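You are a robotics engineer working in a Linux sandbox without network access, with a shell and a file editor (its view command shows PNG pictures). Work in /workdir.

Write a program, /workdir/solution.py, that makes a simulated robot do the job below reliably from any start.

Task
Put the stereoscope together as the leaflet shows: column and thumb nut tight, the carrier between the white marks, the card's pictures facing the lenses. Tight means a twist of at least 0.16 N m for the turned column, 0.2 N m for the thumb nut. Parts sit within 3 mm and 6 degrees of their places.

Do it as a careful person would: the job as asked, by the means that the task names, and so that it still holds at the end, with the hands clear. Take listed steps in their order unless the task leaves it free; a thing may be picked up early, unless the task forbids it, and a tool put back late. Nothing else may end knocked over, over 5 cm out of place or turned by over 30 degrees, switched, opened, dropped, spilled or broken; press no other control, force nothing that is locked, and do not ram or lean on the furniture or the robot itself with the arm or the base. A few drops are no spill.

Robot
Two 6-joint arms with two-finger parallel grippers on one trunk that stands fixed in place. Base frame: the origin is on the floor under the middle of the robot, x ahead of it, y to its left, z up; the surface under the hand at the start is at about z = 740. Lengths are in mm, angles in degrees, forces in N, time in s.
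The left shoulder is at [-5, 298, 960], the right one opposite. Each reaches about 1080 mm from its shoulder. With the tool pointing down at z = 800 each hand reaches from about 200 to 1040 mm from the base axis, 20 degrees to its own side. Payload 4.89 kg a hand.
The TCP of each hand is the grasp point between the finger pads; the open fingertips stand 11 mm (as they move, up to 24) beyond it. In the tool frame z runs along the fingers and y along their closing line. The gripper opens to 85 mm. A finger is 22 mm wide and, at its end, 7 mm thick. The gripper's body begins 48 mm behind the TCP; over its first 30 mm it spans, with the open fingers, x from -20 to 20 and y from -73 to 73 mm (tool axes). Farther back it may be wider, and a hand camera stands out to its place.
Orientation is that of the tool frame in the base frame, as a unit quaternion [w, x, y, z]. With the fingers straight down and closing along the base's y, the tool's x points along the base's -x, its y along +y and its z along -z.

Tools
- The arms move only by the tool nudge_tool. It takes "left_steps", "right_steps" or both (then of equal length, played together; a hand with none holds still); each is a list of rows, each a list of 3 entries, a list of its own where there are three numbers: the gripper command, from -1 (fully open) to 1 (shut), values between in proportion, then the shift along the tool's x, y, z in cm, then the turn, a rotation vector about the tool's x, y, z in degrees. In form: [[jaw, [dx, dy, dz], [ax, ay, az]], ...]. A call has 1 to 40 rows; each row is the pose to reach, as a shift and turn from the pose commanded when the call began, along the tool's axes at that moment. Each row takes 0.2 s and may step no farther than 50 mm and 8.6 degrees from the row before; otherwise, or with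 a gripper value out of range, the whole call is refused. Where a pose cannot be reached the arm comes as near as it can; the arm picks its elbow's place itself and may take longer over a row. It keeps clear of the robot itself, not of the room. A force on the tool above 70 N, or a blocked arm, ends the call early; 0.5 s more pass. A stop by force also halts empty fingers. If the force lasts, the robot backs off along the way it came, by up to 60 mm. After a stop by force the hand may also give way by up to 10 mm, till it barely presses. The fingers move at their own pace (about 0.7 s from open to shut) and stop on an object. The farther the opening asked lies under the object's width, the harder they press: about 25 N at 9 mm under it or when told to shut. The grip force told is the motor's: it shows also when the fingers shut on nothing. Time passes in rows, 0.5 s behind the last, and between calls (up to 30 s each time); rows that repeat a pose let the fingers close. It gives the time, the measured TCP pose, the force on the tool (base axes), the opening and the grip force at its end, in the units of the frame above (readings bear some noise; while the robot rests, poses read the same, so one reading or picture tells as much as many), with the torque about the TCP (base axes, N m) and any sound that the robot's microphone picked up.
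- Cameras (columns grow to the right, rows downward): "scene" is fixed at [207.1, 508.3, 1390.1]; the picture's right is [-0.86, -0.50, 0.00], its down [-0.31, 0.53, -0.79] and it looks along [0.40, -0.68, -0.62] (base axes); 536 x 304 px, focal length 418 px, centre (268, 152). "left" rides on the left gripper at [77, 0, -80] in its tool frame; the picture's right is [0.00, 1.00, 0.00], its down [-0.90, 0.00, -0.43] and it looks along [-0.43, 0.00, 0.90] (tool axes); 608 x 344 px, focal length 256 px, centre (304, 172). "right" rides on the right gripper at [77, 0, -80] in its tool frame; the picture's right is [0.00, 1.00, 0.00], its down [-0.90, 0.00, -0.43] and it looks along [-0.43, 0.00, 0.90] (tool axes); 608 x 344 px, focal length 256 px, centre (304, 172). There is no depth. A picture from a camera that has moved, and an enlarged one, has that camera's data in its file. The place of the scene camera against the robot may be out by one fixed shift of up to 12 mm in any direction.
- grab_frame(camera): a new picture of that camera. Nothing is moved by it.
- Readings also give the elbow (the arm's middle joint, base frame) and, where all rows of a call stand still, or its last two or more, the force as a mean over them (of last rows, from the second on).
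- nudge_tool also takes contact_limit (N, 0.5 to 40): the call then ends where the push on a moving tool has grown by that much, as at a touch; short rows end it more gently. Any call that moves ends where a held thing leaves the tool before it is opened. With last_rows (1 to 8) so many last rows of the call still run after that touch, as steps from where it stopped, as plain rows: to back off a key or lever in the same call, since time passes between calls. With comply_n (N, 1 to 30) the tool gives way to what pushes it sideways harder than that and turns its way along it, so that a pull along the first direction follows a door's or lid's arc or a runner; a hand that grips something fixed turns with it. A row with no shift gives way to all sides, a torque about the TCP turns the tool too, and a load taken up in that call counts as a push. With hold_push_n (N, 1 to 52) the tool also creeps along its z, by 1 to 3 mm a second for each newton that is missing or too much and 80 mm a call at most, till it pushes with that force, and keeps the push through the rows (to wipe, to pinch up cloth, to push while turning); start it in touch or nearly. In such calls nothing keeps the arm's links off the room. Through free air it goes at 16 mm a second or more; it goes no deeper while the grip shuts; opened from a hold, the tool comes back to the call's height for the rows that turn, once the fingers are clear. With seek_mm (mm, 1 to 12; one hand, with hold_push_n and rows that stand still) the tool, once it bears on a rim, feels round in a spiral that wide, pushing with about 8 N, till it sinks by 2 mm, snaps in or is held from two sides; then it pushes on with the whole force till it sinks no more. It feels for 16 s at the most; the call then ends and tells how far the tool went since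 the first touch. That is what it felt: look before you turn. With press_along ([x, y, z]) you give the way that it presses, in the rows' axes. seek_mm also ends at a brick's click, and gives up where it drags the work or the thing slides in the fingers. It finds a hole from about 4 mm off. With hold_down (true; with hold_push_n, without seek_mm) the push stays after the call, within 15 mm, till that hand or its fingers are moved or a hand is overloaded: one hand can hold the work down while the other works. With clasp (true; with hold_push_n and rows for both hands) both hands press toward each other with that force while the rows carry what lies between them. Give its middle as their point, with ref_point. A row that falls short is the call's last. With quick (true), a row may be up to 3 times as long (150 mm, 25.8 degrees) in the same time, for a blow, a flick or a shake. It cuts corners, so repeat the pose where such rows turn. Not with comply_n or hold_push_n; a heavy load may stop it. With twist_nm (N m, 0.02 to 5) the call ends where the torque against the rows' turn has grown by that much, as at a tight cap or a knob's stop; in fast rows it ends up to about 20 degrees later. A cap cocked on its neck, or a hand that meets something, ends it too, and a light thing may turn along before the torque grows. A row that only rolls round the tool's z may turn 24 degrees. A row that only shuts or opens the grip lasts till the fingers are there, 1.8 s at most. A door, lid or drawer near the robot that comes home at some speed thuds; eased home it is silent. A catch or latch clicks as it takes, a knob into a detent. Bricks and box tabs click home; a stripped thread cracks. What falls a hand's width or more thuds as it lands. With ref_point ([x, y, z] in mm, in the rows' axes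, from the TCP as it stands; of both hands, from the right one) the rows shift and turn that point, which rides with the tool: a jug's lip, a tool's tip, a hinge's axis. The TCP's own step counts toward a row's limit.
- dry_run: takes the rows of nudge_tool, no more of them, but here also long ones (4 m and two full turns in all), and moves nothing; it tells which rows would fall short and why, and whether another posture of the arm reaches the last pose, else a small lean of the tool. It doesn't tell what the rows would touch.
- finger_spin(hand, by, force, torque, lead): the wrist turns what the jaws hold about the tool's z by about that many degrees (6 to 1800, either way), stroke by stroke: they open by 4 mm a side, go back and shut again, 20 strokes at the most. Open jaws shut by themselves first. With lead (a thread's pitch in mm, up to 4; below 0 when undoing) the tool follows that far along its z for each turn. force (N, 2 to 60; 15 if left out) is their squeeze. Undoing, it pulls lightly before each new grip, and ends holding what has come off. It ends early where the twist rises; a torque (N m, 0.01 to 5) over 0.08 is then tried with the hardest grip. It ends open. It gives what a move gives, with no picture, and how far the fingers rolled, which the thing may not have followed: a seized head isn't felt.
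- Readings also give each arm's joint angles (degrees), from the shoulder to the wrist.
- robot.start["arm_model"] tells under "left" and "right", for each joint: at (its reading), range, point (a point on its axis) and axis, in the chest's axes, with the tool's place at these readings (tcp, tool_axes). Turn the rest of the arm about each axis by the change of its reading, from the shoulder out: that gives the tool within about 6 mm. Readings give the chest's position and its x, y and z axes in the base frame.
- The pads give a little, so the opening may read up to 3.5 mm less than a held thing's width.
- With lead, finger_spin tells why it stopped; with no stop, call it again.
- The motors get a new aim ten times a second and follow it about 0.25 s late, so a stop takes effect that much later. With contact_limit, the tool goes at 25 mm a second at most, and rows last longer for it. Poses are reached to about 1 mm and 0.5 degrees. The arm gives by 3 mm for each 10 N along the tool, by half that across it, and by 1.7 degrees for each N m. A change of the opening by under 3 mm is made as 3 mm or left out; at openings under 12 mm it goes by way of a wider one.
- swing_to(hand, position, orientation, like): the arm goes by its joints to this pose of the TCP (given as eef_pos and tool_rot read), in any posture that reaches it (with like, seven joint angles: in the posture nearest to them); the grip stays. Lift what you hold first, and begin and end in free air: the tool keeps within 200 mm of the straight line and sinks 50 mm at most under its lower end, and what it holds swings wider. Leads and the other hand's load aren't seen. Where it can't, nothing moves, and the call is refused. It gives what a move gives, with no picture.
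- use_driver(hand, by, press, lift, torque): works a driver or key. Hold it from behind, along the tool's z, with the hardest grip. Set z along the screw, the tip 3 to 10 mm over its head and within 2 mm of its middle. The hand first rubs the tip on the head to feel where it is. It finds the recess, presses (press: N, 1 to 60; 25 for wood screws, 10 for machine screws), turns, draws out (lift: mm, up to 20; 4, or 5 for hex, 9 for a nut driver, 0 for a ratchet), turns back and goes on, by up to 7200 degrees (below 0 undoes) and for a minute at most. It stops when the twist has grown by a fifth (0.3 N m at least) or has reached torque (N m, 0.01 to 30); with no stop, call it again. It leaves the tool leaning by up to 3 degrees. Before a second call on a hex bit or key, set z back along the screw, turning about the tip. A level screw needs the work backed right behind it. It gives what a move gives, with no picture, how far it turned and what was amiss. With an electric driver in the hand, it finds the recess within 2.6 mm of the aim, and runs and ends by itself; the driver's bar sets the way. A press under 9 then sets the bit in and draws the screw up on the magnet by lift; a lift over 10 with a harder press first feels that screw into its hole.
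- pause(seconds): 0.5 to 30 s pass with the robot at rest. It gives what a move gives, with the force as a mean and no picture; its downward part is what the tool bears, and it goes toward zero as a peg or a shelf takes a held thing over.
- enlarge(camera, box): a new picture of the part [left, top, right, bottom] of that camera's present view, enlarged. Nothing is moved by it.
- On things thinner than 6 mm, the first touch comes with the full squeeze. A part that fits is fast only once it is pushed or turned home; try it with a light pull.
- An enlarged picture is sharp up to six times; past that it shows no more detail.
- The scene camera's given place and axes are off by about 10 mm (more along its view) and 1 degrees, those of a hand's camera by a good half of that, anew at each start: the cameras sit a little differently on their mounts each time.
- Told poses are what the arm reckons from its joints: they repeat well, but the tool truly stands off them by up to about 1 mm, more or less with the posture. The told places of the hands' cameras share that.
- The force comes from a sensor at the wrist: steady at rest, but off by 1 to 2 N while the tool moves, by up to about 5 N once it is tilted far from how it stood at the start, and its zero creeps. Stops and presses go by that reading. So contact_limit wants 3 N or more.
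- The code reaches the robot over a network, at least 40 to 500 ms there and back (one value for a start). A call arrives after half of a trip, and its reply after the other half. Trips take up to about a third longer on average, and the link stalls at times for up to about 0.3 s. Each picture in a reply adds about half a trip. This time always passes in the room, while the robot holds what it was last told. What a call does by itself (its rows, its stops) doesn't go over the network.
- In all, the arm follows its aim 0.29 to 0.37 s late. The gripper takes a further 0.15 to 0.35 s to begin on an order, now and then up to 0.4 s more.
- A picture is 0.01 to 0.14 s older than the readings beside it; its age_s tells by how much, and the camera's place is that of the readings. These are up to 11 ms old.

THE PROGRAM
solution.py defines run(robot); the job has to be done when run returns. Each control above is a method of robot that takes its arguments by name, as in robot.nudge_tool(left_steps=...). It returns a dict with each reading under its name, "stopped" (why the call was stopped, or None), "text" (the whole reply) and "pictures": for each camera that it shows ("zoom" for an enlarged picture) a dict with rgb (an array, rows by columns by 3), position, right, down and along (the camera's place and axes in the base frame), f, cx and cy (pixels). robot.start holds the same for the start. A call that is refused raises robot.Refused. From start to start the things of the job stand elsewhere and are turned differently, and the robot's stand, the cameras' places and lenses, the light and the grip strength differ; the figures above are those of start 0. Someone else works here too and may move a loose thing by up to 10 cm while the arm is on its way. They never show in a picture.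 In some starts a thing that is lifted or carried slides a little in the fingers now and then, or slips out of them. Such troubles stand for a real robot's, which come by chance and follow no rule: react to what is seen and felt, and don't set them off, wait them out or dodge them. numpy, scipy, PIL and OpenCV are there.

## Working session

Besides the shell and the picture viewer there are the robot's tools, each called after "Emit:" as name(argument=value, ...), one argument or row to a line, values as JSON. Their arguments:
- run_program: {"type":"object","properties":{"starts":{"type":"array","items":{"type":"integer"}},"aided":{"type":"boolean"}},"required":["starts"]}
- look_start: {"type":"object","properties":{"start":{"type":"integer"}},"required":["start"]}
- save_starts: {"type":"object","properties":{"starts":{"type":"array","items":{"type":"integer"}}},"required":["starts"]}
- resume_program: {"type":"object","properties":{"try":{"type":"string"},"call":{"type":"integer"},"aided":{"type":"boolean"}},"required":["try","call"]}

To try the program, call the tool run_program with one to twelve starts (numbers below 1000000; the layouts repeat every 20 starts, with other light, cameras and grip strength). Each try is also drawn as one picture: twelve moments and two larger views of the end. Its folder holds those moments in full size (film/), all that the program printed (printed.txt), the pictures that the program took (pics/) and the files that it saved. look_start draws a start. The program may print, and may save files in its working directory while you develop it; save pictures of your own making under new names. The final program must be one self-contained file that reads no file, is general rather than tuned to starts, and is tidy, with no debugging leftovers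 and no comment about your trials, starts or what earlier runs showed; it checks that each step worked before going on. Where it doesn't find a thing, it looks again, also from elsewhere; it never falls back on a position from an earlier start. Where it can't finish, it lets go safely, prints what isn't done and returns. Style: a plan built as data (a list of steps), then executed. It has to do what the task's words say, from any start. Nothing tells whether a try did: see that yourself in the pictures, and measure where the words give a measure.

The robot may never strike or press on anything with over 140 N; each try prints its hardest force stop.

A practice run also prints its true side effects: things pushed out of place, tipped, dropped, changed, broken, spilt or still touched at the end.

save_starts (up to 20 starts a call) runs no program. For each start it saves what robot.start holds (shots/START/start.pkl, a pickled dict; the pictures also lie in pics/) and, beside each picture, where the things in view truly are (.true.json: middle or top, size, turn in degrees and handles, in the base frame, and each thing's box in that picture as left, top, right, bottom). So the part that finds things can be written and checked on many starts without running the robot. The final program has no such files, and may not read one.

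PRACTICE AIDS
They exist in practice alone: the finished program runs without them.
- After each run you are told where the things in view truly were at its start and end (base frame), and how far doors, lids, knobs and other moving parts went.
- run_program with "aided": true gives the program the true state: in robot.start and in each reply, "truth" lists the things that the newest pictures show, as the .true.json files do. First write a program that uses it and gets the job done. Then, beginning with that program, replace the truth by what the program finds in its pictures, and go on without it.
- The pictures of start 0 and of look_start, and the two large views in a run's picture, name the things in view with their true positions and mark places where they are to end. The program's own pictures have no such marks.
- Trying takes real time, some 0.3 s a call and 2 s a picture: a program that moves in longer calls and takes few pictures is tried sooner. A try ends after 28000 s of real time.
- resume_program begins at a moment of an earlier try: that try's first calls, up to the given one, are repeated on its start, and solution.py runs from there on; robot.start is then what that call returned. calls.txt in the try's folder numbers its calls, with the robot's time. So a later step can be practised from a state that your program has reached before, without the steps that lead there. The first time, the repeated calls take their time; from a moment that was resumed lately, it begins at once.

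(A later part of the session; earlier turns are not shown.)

```bash
cd /workdir; cat runs/029_start41/printed.txt | head -150; wc -l dev/src/*
```

```text
column 0 grip t=11.6 in-tool=[ 0.2 -0.3 21.4] yaw=-74.0 tilt=0 o=29.2 f=29.6
     t=13.0 in-tool=[ 0.7 -0.3 21.6] yaw=-73.0 tilt=0 o=29.2 f=29.5 
     t=14.5 in-tool=[ 0.6 -0.2 21.1] yaw=-73.0 tilt=0 o=29.2 f=30.0 
     t=16.1 in-tool=[-0.2  0.3 21.3] yaw=-74.0 tilt=0 o=29.2 f=29.5 
     t=17.6 in-tool=[ 0.5 -0.2 20.8] yaw=-74.0 tilt=0 o=29.2 f=30.1 
     t=19.2 in-tool=[-0.1 -1.  21.9] yaw=-73.0 tilt=1 o=29.2 f=28.8 
column 1 grip t=28.1 in-tool=[ 0.4 -0.  22.4] yaw=-74.0 tilt=0 o=29.2 f=29.5
     t=29.5 in-tool=[ 0.2 -0.  22.7] yaw=-74.0 tilt=0 o=29.2 f=29.9 
     t=31.0 in-tool=[ 0.2  0.3 22.9] yaw=-74.0 tilt=0 o=29.2 f=30.2 
     t=32.6 in-tool=[ 1.  -0.1 22.3] yaw=-74.0 tilt=0 o=29.2 f=29.5 
     t=34.1 in-tool=[ 1.2  0.  22.4] yaw=-74.0 tilt=0 o=29.2 f=29.4 
     t=35.6 in-tool=[ 1.2 -0.7 22.9] yaw=-74.0 tilt=0 o=29.2 f=29.6 
column 2 grip t=44.4 in-tool=[ 0.1  0.  21.5] yaw=-75.0 tilt=0 o=29.2 f=29.8
     t=45.8 in-tool=[ 0.8  0.1 21.7] yaw=-75.0 tilt=0 o=29.2 f=29.7 
     t=47.3 in-tool=[ 0.5 -0.2 21.7] yaw=-75.0 tilt=0 o=29.2 f=29.9 
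     t=48.9 in-tool=[ 1.1 -0.2 21.2] yaw=-75.0 tilt=0 o=29.2 f=29.7 
     t=50.4 in-tool=[ 0.7 -0.1 21.3] yaw=-74.0 tilt=0 o=29.2 f=30.0 
     t=51.9 in-tool=[ 0.6 -0.3 21.3] yaw=-74.0 tilt=0 o=29.2 f=29.8 
column 3 grip t=60.5 in-tool=[ 0.4  0.2 21.7] yaw=-74.0 tilt=0 o=29.2 f=29.9
     t=61.8 in-tool=[ 0.   0.4 45.7] yaw=-79.0 tilt=0 o=29.2 f=29.5 
     t=63.4 in-tool=[-0.1 -0.1 45.2] yaw=-79.0 tilt=0 o=29.2 f=30.1 
     t=65.0 in-tool=[-0.2 -0.2 45.8] yaw=-79.0 tilt=0 o=29.2 f=30.2 
     t=66.5 in-tool=[ 0.1 -0.2 45.2] yaw=-79.0 tilt=0 o=29.2 f=29.8 
     t=68.0 in-tool=[ 0.3 -0.8 45.5] yaw=-79.0 tilt=0 o=29.2 f=29.7 
column 4 grip t=76.0 in-tool=[ 0.6 -0.2 22. ] yaw=-79.0 tilt=0 o=28.7 f=29.5
     t=77.3 in-tool=[ 0.8 -0.3 22.4] yaw=-79.0 tilt=0 o=28.7 f=29.6 
     t=78.8 in-tool=[ 1.2 -0.2 22.2] yaw=-79.0 tilt=0 o=28.7 f=29.8 
     t=80.4 in-tool=[ 0.8 -0.2 22.2] yaw=-79.0 tilt=0 o=28.7 f=29.1 
     t=81.9 in-tool=[ 0.6  0.  21.8] yaw=-79.0 tilt=0 o=28.7 f=29.7 
     t=83.5 in-tool=[ 1.2 -0.2 21.4] yaw=-79.0 tilt=0 o=28.7 f=29.5 
column 5 grip t=92.2 in-tool=[ 0.1  0.  21.5] yaw=-79.0 tilt=0 o=28.7 f=29.1
     t=93.6 in-tool=[-0.2  0.1 21. ] yaw=-79.0 tilt=0 o=28.7 f=29.8 
     t=95.1 in-tool=[-0.  -0.5 21.7] yaw=-79.0 tilt=0 o=28.7 f=30.2 
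     t=96.7 in-tool=[-0.1 -0.5 21.3] yaw=-79.0 tilt=0 o=28.7 f=30.0 
     t=98.2 in-tool=[-0.4 -0.1 21.7] yaw=-79.0 tilt=0 o=28.7 f=29.9 
     t=99.8 in-tool=[ 0.   0.1 21.3] yaw=-79.0 tilt=0 o=28.7 f=29.2 
column 6 grip t=107.9 in-tool=[ 0.5 -0.  21.8] yaw=-79.0 tilt=0 o=28.7 f=29.6
     t=109.2 in-tool=[ 0.9  0.1 22.2] yaw=-79.0 tilt=0 o=28.7 f=29.5 
     t=110.8 in-tool=[ 0.8 -0.1 22. ] yaw=-79.0 tilt=0 o=28.7 f=29.4 
     t=112.3 in-tool=[ 0.7  0.3 21.3] yaw=-79.0 tilt=0 o=28.7 f=29.6 
     t=113.8 in-tool=[ 1.3  0.3 21.4] yaw=-79.0 tilt=0 o=28.7 f=30.3 
     t=115.5 in-tool=[ 1.1 -0.3 21.6] yaw=-79.0 tilt=0 o=28.7 f=29.6 
fin 0 grip t=130.9 in-tool=[-0.3 -0.6 20.2] yaw=87.0 tilt=0 o=6.0 f=28.7
     t=132.6 in-tool=[ 0.3  0.1 20.3] yaw=87.0 tilt=0 o=6.0 f=28.7 
     t=134.2 in-tool=[ 0.1 -0.2 19.8] yaw=87.0 tilt=0 o=6.0 f=28.3 
     t=135.7 in-tool=[ 0.8  0.3 20.4] yaw=87.0 tilt=0 o=6.0 f=28.5 
     t=137.2 in-tool=[ 0.2 -0.  20.1] yaw=87.0 tilt=0 o=6.0 f=27.9 
     t=138.8 in-tool=[ 0.5 -0.5 20.4] yaw=87.0 tilt=0 o=6.0 f=28.1 
fin 1 grip t=147.9 in-tool=[-0.  -0.8 20.2] yaw=87.0 tilt=0 o=6.0 f=28.6
     t=149.6 in-tool=[ 0.   0.1 23.7] yaw=87.0 tilt=0 o=6.0 f=28.1 
     t=151.2 in-tool=[ 0.2 -0.4 23. ] yaw=87.0 tilt=0 o=6.0 f=28.8 
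     t=152.7 in-tool=[ 0.1 -0.1 23.3] yaw=87.0 tilt=0 o=6.0 f=28.2 
     t=154.3 in-tool=[ 0.8 -0.2 22.8] yaw=87.0 tilt=0 o=6.0 f=28.8 
     t=155.8 in-tool=[ 0.1  0.3 23.6] yaw=87.0 tilt=0 o=6.0 f=28.3 
fin 2 grip t=164.5 in-tool=[-0.3  0.2 20.4] yaw=87.0 tilt=0 o=6.0 f=28.6
     t=166.3 in-tool=[-0.2 -0.3 20.3] yaw=87.0 tilt=0 o=6.0 f=28.4 
     t=167.8 in-tool=[-0.  -0.2 19.9] yaw=87.0 tilt=0 o=6.0 f=28.4 
     t=169.4 in-tool=[-0.1  0.2 20.4] yaw=87.0 tilt=0 o=6.0 f=28.4 
     t=170.9 in-tool=[ 0.2 -0.2 20.2] yaw=87.0 tilt=0 o=6.0 f=28.5 
     t=172.4 in-tool=[ 0.2 -0.2 20.3] yaw=87.0 tilt=0 o=6.0 f=28.4 
fin 3 grip t=181.3 in-tool=[-0.5  0.  19.8] yaw=87.0 tilt=0 o=6.0 f=28.2
     t=183.1 in-tool=[-0.8 -0.1 19.4] yaw=87.0 tilt=0 o=6.0 f=27.9 
     t=184.6 in-tool=[ 0.2  0.2 19.4] yaw=87.0 tilt=1 o=6.0 f=28.5 
     t=186.2 in-tool=[ 0.2  0.2 19.6] yaw=87.0 tilt=1 o=6.0 f=28.4 
     t=187.7 in-tool=[-0.2 -0.2 19.9] yaw=87.0 tilt=1 o=6.0 f=28.2 
     t=189.3 in-tool=[-0.4 -0.5 19.6] yaw=87.0 tilt=0 o=6.0 f=28.2 
fin 4 grip t=198.0 in-tool=[ 0.1 -0.3 20.3] yaw=87.0 tilt=0 o=6.0 f=28.5
     t=199.7 in-tool=[-0.8  0.1 19.7] yaw=87.0 tilt=0 o=6.0 f=28.5 
     t=201.2 in-tool=[-0.1 -0.2 20.6] yaw=87.0 tilt=0 o=6.0 f=28.2 
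     t=202.8 in-tool=[-0.3 -0.7 20.3] yaw=87.0 tilt=0 o=6.0 f=28.6 
     t=204.3 in-tool=[-0.1 -0.1 20. ] yaw=87.0 tilt=0 o=6.0 f=28.7 
     t=205.9 in-tool=[-0.7  0.1 20.5] yaw=87.0 tilt=0 o=6.0 f=28.4 
fin 5 grip t=214.8 in-tool=[-0.2 -0.8 20.4] yaw=87.0 tilt=0 o=6.0 f=28.6
     t=216.5 in-tool=[-0.2  0.1 19.9] yaw=87.0 tilt=0 o=6.0 f=29.0 
     t=218.9 in-tool=[ 0.1 -0.1 19.5] yaw=87.0 tilt=0 o=6.0 f=28.3 
     t=221.4 in-tool=[ 0.2 -0.3 20.1] yaw=87.0 tilt=0 o=6.0 f=28.2 
     t=222.9 in-tool=[-0.4 -0.4 23.1] yaw=87.0 tilt=1 o=6.0 f=27.9 
     t=224.5 in-tool=[-0.7 -0.6 22.6] yaw=87.0 tilt=1 o=6.0 f=28.0 
fin fallen {'name': 'dividing fin', 'centre': [806.0, -160.0, 747.0], 'size': [38.0, 18.0, 60.0], 'yaw': 158.0, 'tilt': 97, 'foot_top_z': [734.0, 759.0]}
nut 0 grip t=239.6 in-tool=[-0.2 -0.3 20.4] yaw=-98.0 tilt=0 o=26.9 f=29.3
     t=241.3 in-tool=[ 0.1 -0.4 20.7] yaw=-98.0 tilt=0 o=26.9 f=30.0 
     t=242.9 in-tool=[ 0.6 -0.6 20.1] yaw=-98.0 tilt=0 o=26.9 f=30.0 
     t=244.4 in-tool=[ 0.  -0.1 20.5] yaw=-98.0 tilt=0 o=26.9 f=29.5 
     t=246.0 in-tool=[ 0.8 -0.2 20. ] yaw=-98.0 tilt=0 o=26.9 f=29.6 
     t=247.5 in-tool=[ 0.6 -0.2 20.4] yaw=-98.0 tilt=0 o=26.9 f=29.9 
nut 1 grip t=256.6 in-tool=[ 0.1  0.2 20. ] yaw=-99.0 tilt=0 o=26.4 f=29.6
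     t=258.4 in-tool=[ 0.9  0.  19.8] yaw=-99.0 tilt=0 o=26.4 f=29.4 
     t=259.9 in-tool=[ 0.6  0.1 20.2] yaw=-99.0 tilt=0 o=26.4 f=30.2 
     t=261.5 in-tool=[ 0.4 -0.7 20.2] yaw=-100.0 tilt=0 o=26.4 f=30.3 
     t=263.0 in-tool=[ 0.9 -0.3 20. ] yaw=-100.0 tilt=0 o=26.4 f=29.6 
     t=264.6 in-tool=[ 0.6  0.1 19.8] yaw=-99.0 tilt=0 o=26.4 f=29.9 
nut 2 grip t=273.2 in-tool=[ 0.3 -0.3 20.4] yaw=-99.0 tilt=0 o=26.4 f=30.1
     t=275.0 in-tool=[ 0.5  0.1 19.9] yaw=-100.0 tilt=0 o=26.4 f=29.9 
     t=276.5 in-tool=[ 1.2 -0.  20.4] yaw=-100.0 tilt=0 o=26.4 f=29.4 
     t=278.1 in-tool=[ 0.8 -0.6 19.7] yaw=-99.0 tilt=0 o=26.4 f=30.0 
     t=279.6 in-tool=[ 1.  -0.5 20.3] yaw=-99.0 tilt=0 o=26.4 f=29.6 
     t=281.2 in-tool=[ 0.5 -0.4 20.1] yaw=-99.0 tilt=0 o=26.4 f=29.7 
nut 3 grip t=290.1 in-tool=[-0.1  0.3 20.1] yaw=-101.0 tilt=0 o=26.4 f=30.7
     t=291.8 in-tool=[-0.5  0.5 20.2] yaw=-101.0 tilt=0 o=26.4 f=30.2 
     t=293.4 in-tool=[ 0.1 -0.3 19.7] yaw=-101.0 tilt=0 o=26.4 f=30.1 
     t=294.9 in-tool=[-0.1 -0.4 20.4] yaw=-101.0 tilt=0 o=26.4 f=30.1 
     t=296.4 in-tool=[ 0.3 -0.4 19.5] yaw=-101.0 tilt=0 o=26.4 f=29.5 
     t=298.0 in-tool=[-0.1 -0.1 20.2] yaw=-101.0 tilt=0 o=26.4 f=29.5 
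nut 4 grip t=307.1 in-tool=[-0.  -0.2 19.9] yaw=-101.0 tilt=0 o=26.4 f=29.9
     t=308.8 in-tool=[ 0.6  0.1 20.1] yaw=-101.0 tilt=0 o=26.4 f=30.1 
     t=310.4 in-tool=[ 1.  -0.  20.4] yaw=-102.0 tilt=0 o=26.4 f=29.8 
     t=311.9 in-tool=[ 1.2 -0.2 19.5] yaw=-102.0 tilt=0 o=26.4 f=29.9 
     t=313.5 in-tool=[ 0.5  0.2 19.9] yaw=-102.0 tilt=0 o=26.4 f=30.3 
     t=315.0 in-tool=[ 1.1 -0.7 20.3] yaw=-101.0 tilt=0 o=26.4 f=29.9 
nut 5 grip t=323.8 in-tool=[ 0.3 -0.3 19.5] yaw=-102.0 tilt=0 o=26.4 f=29.6
     t=325.5 in-tool=[ 0.2  0.  19.7] yaw=-102.0 tilt=0 o=26.4 f=29.6 
     t=327.1 in-tool=[ 1.  -0.5 20.8] yaw=-102.0 tilt=1 o=26.4 f=30.2 
     t=328.6 in-tool=[ 0.1  0.2 21.2] yaw=-102.0 tilt=1 o=26.4 f=29.9 
     t=330.2 in-tool=[ 0.5  0.  21.5] yaw=-102.0 tilt=1 o=26.4 f=29.3 
     t=331.7 in-tool=[ 0.2 -0.8 21.3] yaw=-103.0 tilt=0 o=26.4 f=29.7 
nut 6 grip t=340.4 in-tool=[-0.  -0.3 20.1] yaw=-102.0 tilt=0 o=26.4 f=29.5
     t=342.1 in-tool=[ 0.1  0.2 20.5] yaw=-102.0 tilt=0 o=26.4 f=29.8 
     t=343.7 in-tool=[ 0.2 -0.5 20.5] yaw=-102.0 tilt=0 o=26.4 f=30.3 
     t=345.2 in-tool=[ 0.2 -0.3 19.6] yaw=-101.0 tilt=0 o=26.4 f=29.9 
     t=346.8 in-tool=[ 0.6 -0.  20. ] yaw=-101.0 tilt=0 o=26.4 f=29.5 
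     t=348.4 in-tool=[ 0.3 -0.6 19.5] yaw=-101.0 tilt=0 o=26.4 f=29.9 
  269 dev/src/10_geom.py
  171 dev/src/15_parts.py
  263 dev/src/20_vision.py
  261 dev/src/25_hand.py
  162 dev/src/30_search.py
  205 dev/src/40_room.py
  256 dev/src/50_bench.py
  335 dev/src/60_job.py
 1922 total
```

```bash
cd /workdir; cat dev/src/10_geom.py dev/src/15_parts.py
```

```text
"""Assembles the stereoscope as its leaflet shows. Lengths are in mm, angles in degrees, poses 4 x 4 matrices."""
import collections
import contextlib
import copy
import functools
import itertools
from dataclasses import dataclass, field, replace

import cv2
import numpy as np
from scipy import ndimage
from scipy.linalg import block_diag
from scipy.spatial import ConvexHull
from scipy.spatial.distance import cdist
from scipy.spatial.transform import Rotation

# ----------------------------------------------------------------------------------------------------------------
# Poses
# ----------------------------------------------------------------------------------------------------------------

TABLE = 740.0
UP = np.array([0.0, 0.0, 1.0])
inv = np.linalg.inv
norm = np.linalg.norm


def frame(position=(0, 0, 0), axes=np.eye(3)):
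    pose = np.eye(4)
    pose[:3, :3], pose[:3, 3] = axes, position
    return pose


def shift(x=0.0, y=0.0, z=0.0):
    return frame((x, y, z))


def turn(x=0.0, y=0.0, z=0.0):
    return frame(axes=Rotation.from_rotvec([x, y, z], degrees=True).as_matrix())


def from_vector(v):
    """The pose of a shift and a rotation vector."""
    return shift(*v[:3]) @ turn(*v[3:])


def to_vector(pose):
    return np.r_[pose[:3, 3], Rotation.from_matrix(pose[:3, :3]).as_rotvec(degrees=True)]


def apply(pose, points):
    return np.asarray(points, float) @ pose[:3, :3].T + pose[:3, 3]


def unit(v):
    return v / np.maximum(norm(v, axis=-1, keepdims=True), 1e-9)


def angle(a, b):
    return float(np.degrees(np.arccos(np.clip(unit(a) @ unit(b), -1, 1))))


def heading(v):
    return float(np.degrees(np.arctan2(v[1], v[0])))


def raised(pose, height):
    return shift(z=height) @ pose


def levelled(pose, z):
    return shift(*pose[:2, 3], z) @ turn(z=heading(pose[:3, 0]))


def straightened(pose):
    """The same pose, or an upright one if it leans only a little."""
    return levelled(pose, pose[2, 3]) if angle(pose[:3, 2], UP) < 6 else pose


def apart(a, b):
    """The distance between two poses as seen from above."""
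    return norm(a[:2, 3] - b[:2, 3])


def gap(a, b):
    """The distance and the angle between two poses."""
    v = to_vector(inv(a) @ b)
    return norm(v[:3]), norm(v[3:])


def between(a, b, step=45.0, swing=8.0):
    """Evenly spaced poses on the straight way from a (left out) to b."""
    v = to_vector(inv(a) @ b)
    count = int(max(1, np.ceil(norm(v[:3]) / step), np.ceil(norm(v[3:]) / swing)))
    return [a @ from_vector(v * i / count) for i in range(1, count + 1)]


# ----------------------------------------------------------------------------------------------------------------
# Shapes
# ----------------------------------------------------------------------------------------------------------------

class Piece:
    """A convex solid of one material."""

    def __init__(self, points, material, bevel=0.0):
        points = np.array(points, float)
        hull = ConvexHull(points)
        self.material, self.bevel = material, bevel
        self.points = points[hull.vertices]
        self.planes = hull.equations[np.unique(np.round(hull.equations, 3) + 0.0, axis=0, return_index=True)[1]]
        self.triangles, self.normals = points[hull.simplices], hull.equations[:, :3]
        self.edges = [(*points[np.delete(hull.simplices[i], k)], self.normals[i], self.normals[j])
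                      for i, neighbours in enumerate(hull.neighbors) for k, j in enumerate(neighbours)
                      if j > i and self.normals[i] @ self.normals[j] < 0.99999]
        self.low, self.high = self.points.min(0), self.points.max(0)
        self.middle = (self.low + self.high) / 2
        self.radius = norm(self.points - self.middle, axis=1).max()

    def distance(self, points):
        """A lower bound of the distance from the solid; below zero inside."""
        return (points @ self.planes[:, :3].T + self.planes[:, 3]).max(-1)

    def hides(self, points, eye):
        """Which of the points the solid hides from the eye."""
        at_points = points @ self.planes[:, :3].T + self.planes[:, 3]
        at_eye = self.planes[:, :3] @ eye + self.planes[:, 3]
        with np.errstate(divide='ignore', invalid='ignore'):
            crossing = at_points / (at_points - at_eye)
        enter = np.where(at_points > 0, np.where(at_eye > 0, 2.0, crossing), 0.0).max(1)
        leave = np.where((at_points <= 0) & (at_eye > 0), crossing, 1.0).min(1)
        return enter < leave


def box(x, y, z, material, bevel=0.0):
    """A box from its three ranges; a single number stands for a range from minus that to plus that."""
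    return Piece(list(itertools.product(*[(-r, r) if np.isscalar(r) else r for r in (x, y, z)])), material, bevel)


def circle(radius, z, x=0.0, y=0.0, sides=32):
    a = np.arange(sides) * 2 * np.pi / sides
    return np.c_[x + radius * np.cos(a), y + radius * np.sin(a), np.full(sides, z)]


def lathe(profile, material, x=0.0, y=0.0, sides=32):
    """A turned solid from (radius, height) pairs."""
    return Piece(np.vstack([circle(r, z, x, y, sides) for r, z in profile]), material)


def painted(points, normal, closed=False):
    """The edges of a line that is drawn on a face."""
    points, normal = np.array(points, float), np.array(normal, float)
    return [(a, b, normal, normal) for a, b in zip(points, np.roll(points, -1, 0))][:None if closed else -1]


class Shape:
    """Convex pieces, with points spread along their edges and over their skin."""

    def __init__(self, pieces, lines=(), spacing=1.5):
        self.pieces = pieces
        self.corners = np.vstack([p.points for p in pieces])
        self.low, self.high = self.corners.min(0), self.corners.max(0)
        self.middle, self.radius = (self.low + self.high) / 2, norm(self.high - self.low) / 2
        self._spread_edges(lines, spacing)
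        self._spread_skin(2 * spacing)
        self.sparse = np.vstack([self.corners[::1 + len(self.corners) // 120], self.skin[::1 + len(self.skin) // 150]])

    def distance(self, points, without=None):
        return np.min([p.distance(points) for p in self.pieces if p is not without] + [np.full(len(points), 1e3)], 0)

    def _spread_edges(self, lines, spacing):
        rows = []
        for piece in [None] + self.pieces:
            found = []
            for a, b, left, right in (piece.edges if piece else lines):
                count = int(max(1, round(norm(b - a) / spacing)))
                sharp = not piece or left @ right < 0.85
                found += [np.r_[a + (b - a) * (i + 0.5) / count, unit(b - a), left, right, sharp,
                                piece.bevel if piece and sharp else 0.0] for i in range(count)]
            found = np.array(found).reshape(-1, 14)
            if piece:
                at, left, right = found[:, :3], found[:, 6:9], found[:, 9:12]
                for probe in (2 * left - right, 2 * right - left, left + right):
                    found[self.distance(at + 0.2 * probe, piece) < 0, 12] = -1
            rows.append(found[found[:, 12] >= 0])
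        rows = np.vstack(rows)
        self.at, self.along, self.left, self.right = np.split(rows[:, :12], 4, 1)
        self.sharp, self.bevel = rows[:, 12] > 0, rows[:, 13]

    def _spread_skin(self, spacing):
        chance = np.random.default_rng(0)
        skin, normals, materials = [], [], []
        for piece in self.pieces:
            t = piece.triangles
            area = norm(np.cross(t[:, 1] - t[:, 0], t[:, 2] - t[:, 0]), axis=1) / 2
            picks = chance.choice(len(t), int(area.sum() / spacing ** 2) + 4, p=area / area.sum())
            points = np.einsum('nk,nkd->nd', chance.dirichlet([1, 1, 1], len(picks)), t[picks])
            bare = self.distance(points + 0.2 * piece.normals[picks], piece) > 0
            skin.append(points[bare])
            normals.append(piece.normals[picks][bare])
            materials += [piece.material] * int(bare.sum())
        self.skin, self.skin_normals, self.skin_materials = np.vstack(skin), np.vstack(normals), np.array(materials)

    def hides(self, points, eye):
        covered = np.zeros(len(points), bool)
        rays = eye - points
        lengths = np.maximum((rays ** 2).sum(1), 1e-9)

        def passing(thing):
            offsets = thing.middle - points
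            nearest = np.clip((offsets * rays).sum(1) / lengths, 0, 1)
            return ((offsets - nearest[:, None] * rays) ** 2).sum(1) < thing.radius ** 2

        for piece in self.pieces if passing(self).any() else ():
            near = ~covered & passing(piece)
            if near.any():
                covered[near] = piece.hides(points[near], eye)
        return covered

    def outline(self, eye):
        """The edge points that show from the eye: their places, directions, numbers, and which lie on a contour."""
        sight = unit(eye - self.at)
        left, right = (self.left * sight).sum(1), (self.right * sight).sum(1)
        contour = left * right < 0
        index = np.flatnonzero(contour | (self.sharp & (left > 0.08) & (right > 0.08)))
        outward = unit(self.left[index] + self.right[index])
        index, outward = (a[~self.hides(self.at[index] + 0.25 * outward, eye)] for a in (index, outward))
        across = unit(np.cross(self.along[index], sight[index]))
        across *= np.sign((across * outward).sum(1))[:, None]
        rounded = np.where(contour[index, None], across, outward) - self.left[index] - self.right[index]
        return self.at[index] + self.bevel[index, None] * rounded, self.along[index], index, contour[index]


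@dataclass(eq=False)
class Body:
    """A shape at a pose."""
    shape: Shape
    pose: np.ndarray
    kind: str = ''

    @property
    def middle(self):
        return apply(self.pose, self.shape.middle)

    def balls(self, pose=None):
        """Points all over the body, at its own pose or another, as balls of no size."""
        points = apply(self.pose if pose is None else pose, self.shape.sparse)
        return np.c_[points, np.zeros(len(points))]

    def clearance(self, balls):
        """The least distance from balls (rows of x, y, z, radius), as far as it is under 40 mm."""
        points, radii, least = apply(inv(self.pose), balls[:, :3]), balls[:, 3], 40.0
        near = norm(np.clip(points, self.shape.low, self.shape.high) - points, axis=1) - radii < least
        points, radii = points[near], radii[near]
        for piece in self.shape.pieces if len(points) else ():
            boxed = norm(np.clip(points, piece.low, piece.high) - points, axis=1) - radii
            near = boxed < least
            if near.any():
                least = min(least, np.maximum(piece.distance(points[near]) - radii[near], boxed[near]).min())
        return least


def hidden(points, eye, screens):
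    """Which of the points the bodies hide from the eye."""
    covered = np.zeros(len(points), bool)
    for body in screens:
        back = inv(body.pose)
        covered |= body.shape.hides(apply(back, points), apply(back, eye))
    return covered


# ----------------------------------------------------------------------------------------------------------------
# The parts. Each has its origin in the middle of its underside, z up and x along the rail, from the hood to the card.
# ----------------------------------------------------------------------------------------------------------------

SIDES = (-1, 1)
HOOD_X, BOARD_X, FIN_X, CARRIER_X = -118.0, -85.0, -53.0, 100.0
PINS = [(x, side * 9.0) for x in (HOOD_X, BOARD_X) for side in SIDES] + [(FIN_X + side * 10, 0) for side in SIDES]
LENS_Y = 31.0


def mirrored(low, high):
    return [(low, high), (-high, -low)]


def oval(x, half_width, half_height):
    a = np.arange(40) * 2 * np.pi / 40
    c, s = np.cos(a).round(9), np.sin(a).round(9)
    return np.c_[np.full(40, x), half_width * np.sign(c) * abs(c) ** 0.55, 37 + half_height * np.sign(s) * abs(s) ** 0.55]


def make_shapes():
    foot = Shape([lathe([(59.5, 0), (59.5, 11), (51, 16), (21, 24)], 'iron', sides=48),
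                  lathe([(19, 24), (18, 26)], 'iron'),
                  lathe([(4, 26), (4, 37), (3.2, 38)], 'steel', sides=16)], spacing=2.0)
    column = Shape([lathe([(18.3, 0), (18.3, 7), (13, 13)], 'wood'),
                    lathe([(13, 13), (13, 16), (16, 29), (16, 51), (10.7, 78)], 'wood'),
                    lathe([(10.7, 78), (15, 86), (15, 94)], 'wood'),
                    lathe([(3.8, 94), (3.8, 117), (3, 118)], 'brass', sides=16)])
    marks = [line for x in (79, 81, 119, 121) for line in painted([(x, -15, 12), (x, 15, 12)], UP)]
    rail = Shape([box((-140, 160), 16, (0, 12), 'wood', 0.5)]
                 + [lathe([(2.3, 12), (2.3, 19), (1.3, 22)], 'brass', x, y, 12) for x, y in PINS],
                 marks + painted(circle(4.5, 12, sides=16), UP, True), spacing=2.0)
    nut = Shape([lathe([(13.3, 3), (13.3, 13), (12.5, 14)], 'brass'), lathe([(9, 0), (9, 3)], 'brass')],
                painted(circle(4.2, 14, sides=16), UP, True))
    hood = Shape([Piece(np.vstack([oval(x, 61, 24.5) for x in (-17.5, 23.5)]), 'tin'),
                  Piece(np.vstack([oval(x, 61, 24.5) for x in (-23.5, -17.5)]), 'felt'),
                  box(20, 20, (0, 13), 'wood', 0.5)], spacing=2.0)
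    board = Shape([box(10.5, 60, (0, 12), 'wood', 0.5), box(7, 60, (12, 20), 'wood', 0.5),
                   box(7, 13.5, (20, 74), 'wood', 0.5)]
                  + [box(7, y, (20, 74), 'wood', 0.5) for y in mirrored(48.5, 60)]
                  + [box(x, y, (20, 74), 'wood', 0.3) for x in mirrored(3.5, 7)
                     for y in mirrored(13.5, 17.5) + mirrored(44.5, 48.5)])
    window = [circle(12.8, 0, sides=24)[:, [2, 0, 1]] + (side * 3, 0, 19) for side in SIDES]
    lens = Shape([box(3, 17, (0, 66), 'brass', 0.5)],
                 [line for ring, side in zip(window, SIDES) for line in painted(ring, (side, 0, 0), True)])
    arch = [(side * (7 + 12 * np.cos(a)), y, 48 + 12 * np.sin(a))
            for side in SIDES for y in (-3, 3) for a in np.linspace(0, np.pi / 2, 7)]
    fin = Shape([box(19, 9, (0, 12), 'wood', 0.5),
                 Piece(arch + list(itertools.product((-19, 19), (-3, 3), [12])), 'wood', 0.5)])
    clip = [(1.5, 24), (4.4, 24), (4.4, 58), (4, 58), (1.5, 50)]
    carrier = Shape([box(11, 96, (12, 24), 'wood', 0.8)]
                    + [box(19, y, (0, 12), 'wood', 0.8) for y in mirrored(17, 24)]
                    + [Piece([(side * x, y, z) for x, z in clip for y in ys], 'brass')
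                       for side in SIDES for ys in mirrored(79.5, 85.5)]
                    + [box(4, y, (24, 46), 'brass') for y in mirrored(91, 94)], spacing=2.0)
    card = Shape([box(0.8, 89, (0, 89), 'pasteboard')], spacing=2.5)
    holder = Shape([box(52, 98, (0, 16), 'beech')], spacing=3.0)
    leaflet = Shape([Piece([(x, side * 210, z) for side in SIDES for x, z in ((0, 0), (153, 265), (193, 0))], 'paper')],
                    spacing=8.0)
    return dict(leaflet=leaflet, foot=foot, column=column, rail=rail, nut=nut, hood=hood, board=board,
                lens=lens, fin=fin, carrier=carrier, card=card, holder=holder)


SHAPES = make_shapes()

# The hues of each material against those of the table, and how much they vary.
COLOURS = dict(wood=((0.32, 0.21, -0.75), (0.12, 0.12, 0.5)), brass=((0.24, 0.70, -0.6), (0.12, 0.22, 0.5)),
               beech=((0.21, 0.31, -0.25), (0.07, 0.10, 0.4)), iron=((0.05, 0.06, -0.75), (0.08, 0.10, 0.35)),
               tin=((0.04, 0.04, 0.3), (0.07, 0.10, 0.6)), felt=((0.50, 0.03, -0.3), (0.18, 0.12, 0.6)),
               paper=((0.06, 0.06, 0.35), (0.08, 0.10, 0.4)), pasteboard=((0.14, 0.28, -0.2), (0.2, 0.25, 0.5)))


@dataclass(frozen=True)
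class Hold:
    """A way to grip a part: the pads' middle, the closing line, the width there and how far the tips go past it."""
    point: tuple
    closing: tuple
    width: float
    reach: float
    cost: float = 0.0
    leans: tuple = (0, 12, -12, 24, -24, 36, -36)
    fitting: bool = True

    @property
    def approach(self):
        """The opening with which the fingers come and go."""
        return round(max(self.width + 14, 20))

    def tool(self, lean, flip):
        """The tool's pose in the part's frame, leaning about the closing line."""
        y = np.array(self.closing, float) * flip
        z = Rotation.from_rotvec(np.array(self.closing, float) * lean, degrees=True).apply(-UP)
        return frame(self.point + z * (self.reach - fingertip(self.width)), np.c_[np.cross(y, z), y, z])


X, Y = (1, 0, 0), (0, 1, 0)
STEEP = (0,) + tuple(side * lean for lean in (15, 30, 45, 52, 60, 75, 90) for side in SIDES)
HOLDS = dict(
    column=[Hold((0, 0, 75), Y, 30, 18, leans=(0,)), Hold((0, 0, 42), Y, 32, 8, 1, STEEP, False)],
    rail=[Hold((x, 0, 8), Y, 32, reach, abs(x - 12) / 60 + (5.5 - reach) / 10)
          for x in (12, 35, -15, 60) for reach in (5.5, 3, 0.5)],
    nut=[Hold((0, 0, 9), Y, 26.5, 5.5, leans=(0,)), Hold((0, 0, 9), Y, 26.5, 2.5, 1, fitting=False)],
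    hood=[Hold((0, 0, 60), X, 47, 14)],
    board=[Hold((0, 0, 69), X, 14, reach, (5 - reach) / 5) for reach in (5, 3, 1)]
    + [Hold((0, 0, 60), Y, 35, 8, 1, STEEP, False)],
    lens=[Hold((0, 0, 60), X, 6, reach, (11 - reach) / 30) for reach in (11, 4, 2, 0)],
    fin=[Hold((0, 0, 46), Y, 6, reach, (12 - reach) / 30) for reach in (12, 4)],
    carrier=[Hold((0, y, 19), X, 22, reach, abs(y) / 60 + (4.5 - reach) / 5)
             for y, reach in ((0, 4.5), (0, 2), (42, 4.5), (-42, 4.5))],
    card=[Hold((0, y, 78), X, 1.6, 10, abs(y) / 60) for y in (0, 30, -30)])
TURNS = dict(column=12, nut=12, foot=12, board=2, lens=2, fin=2, carrier=2, holder=2)
SLOTS = dict(lens=[(-35, 45, 6), (-35, -45, 6)], card=[(35, 0, 6)])
FALLS = dict(column=[X], nut=[UP], rail=[Y, (0, -1, 0), UP], hood=[X, (-1, 0, 0), UP], board=[X], lens=[X], fin=[Y, X],
             carrier=[X, UP], card=[X])


def likenesses(kind):
    """The turns about its upright axis that leave a part looking the same."""
    count = TURNS.get(kind, 1)
    return [turn(z=360 * i / count) for i in range(count)]


@dataclass(frozen=True)
class Step:
    """A step of the leaflet: a part goes down by depth onto its base, where it then sits at seat.

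    Twist is the torque that it is to be tightened to; berth is how far along the rail it keeps off on its way there.
    """
    part: str
    base: str
    seat: tuple
    depth: float
    twist: float = 0.0
    berth: float = 0.0

    @property
    def rise(self):
        """How far above its seat or its resting place the part is clear of it."""
        return max(self.depth + 14, 30)

    @property
    def slack(self):
        """How far above its seat the part may seem to stop when it has gone in."""
        return self.depth - 2.5 if self.twist else min(self.depth / 2, 7)


PLAN = [Step('column', 'foot', (0, 0, 26), 12, twist=0.16),
        Step('rail', 'column', (0, 0, 94), 24),
        Step('nut', 'column', (0, 0, 106), 12, twist=0.2),
        Step('hood', 'rail', (HOOD_X, 0, 12), 10),
        Step('board', 'rail', (BOARD_X, 0, 12), 10, berth=6),
        Step('lens 1', 'board', (0, LENS_Y, 20), 54),
        Step('lens 2', 'board', (0, -LENS_Y, 20), 54),
        Step('fin', 'rail', (FIN_X, 0, 12), 10, berth=5),
        Step('carrier', 'rail', (CARRIER_X, 0, 0), 12),
        Step('card', 'carrier', (0, 0, 24), 34)]
STEPS = {step.part: step for step in PLAN}
PITCH = 1.25


def seat_height(name):
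    return seat_height(STEPS[name].base) + STEPS[name].seat[2] if name in STEPS else TABLE


def seat_of(step, bodies, bearing):
    """The pose that a step's part is to have; the rail, which can turn on the column, gets the given bearing."""
    seat = levelled(bodies[step.base].pose @ shift(*step.seat), seat_height(step.part))
    return shift(*seat[:3, 3]) @ turn(z=bearing) if step.part == 'rail' else seat
```

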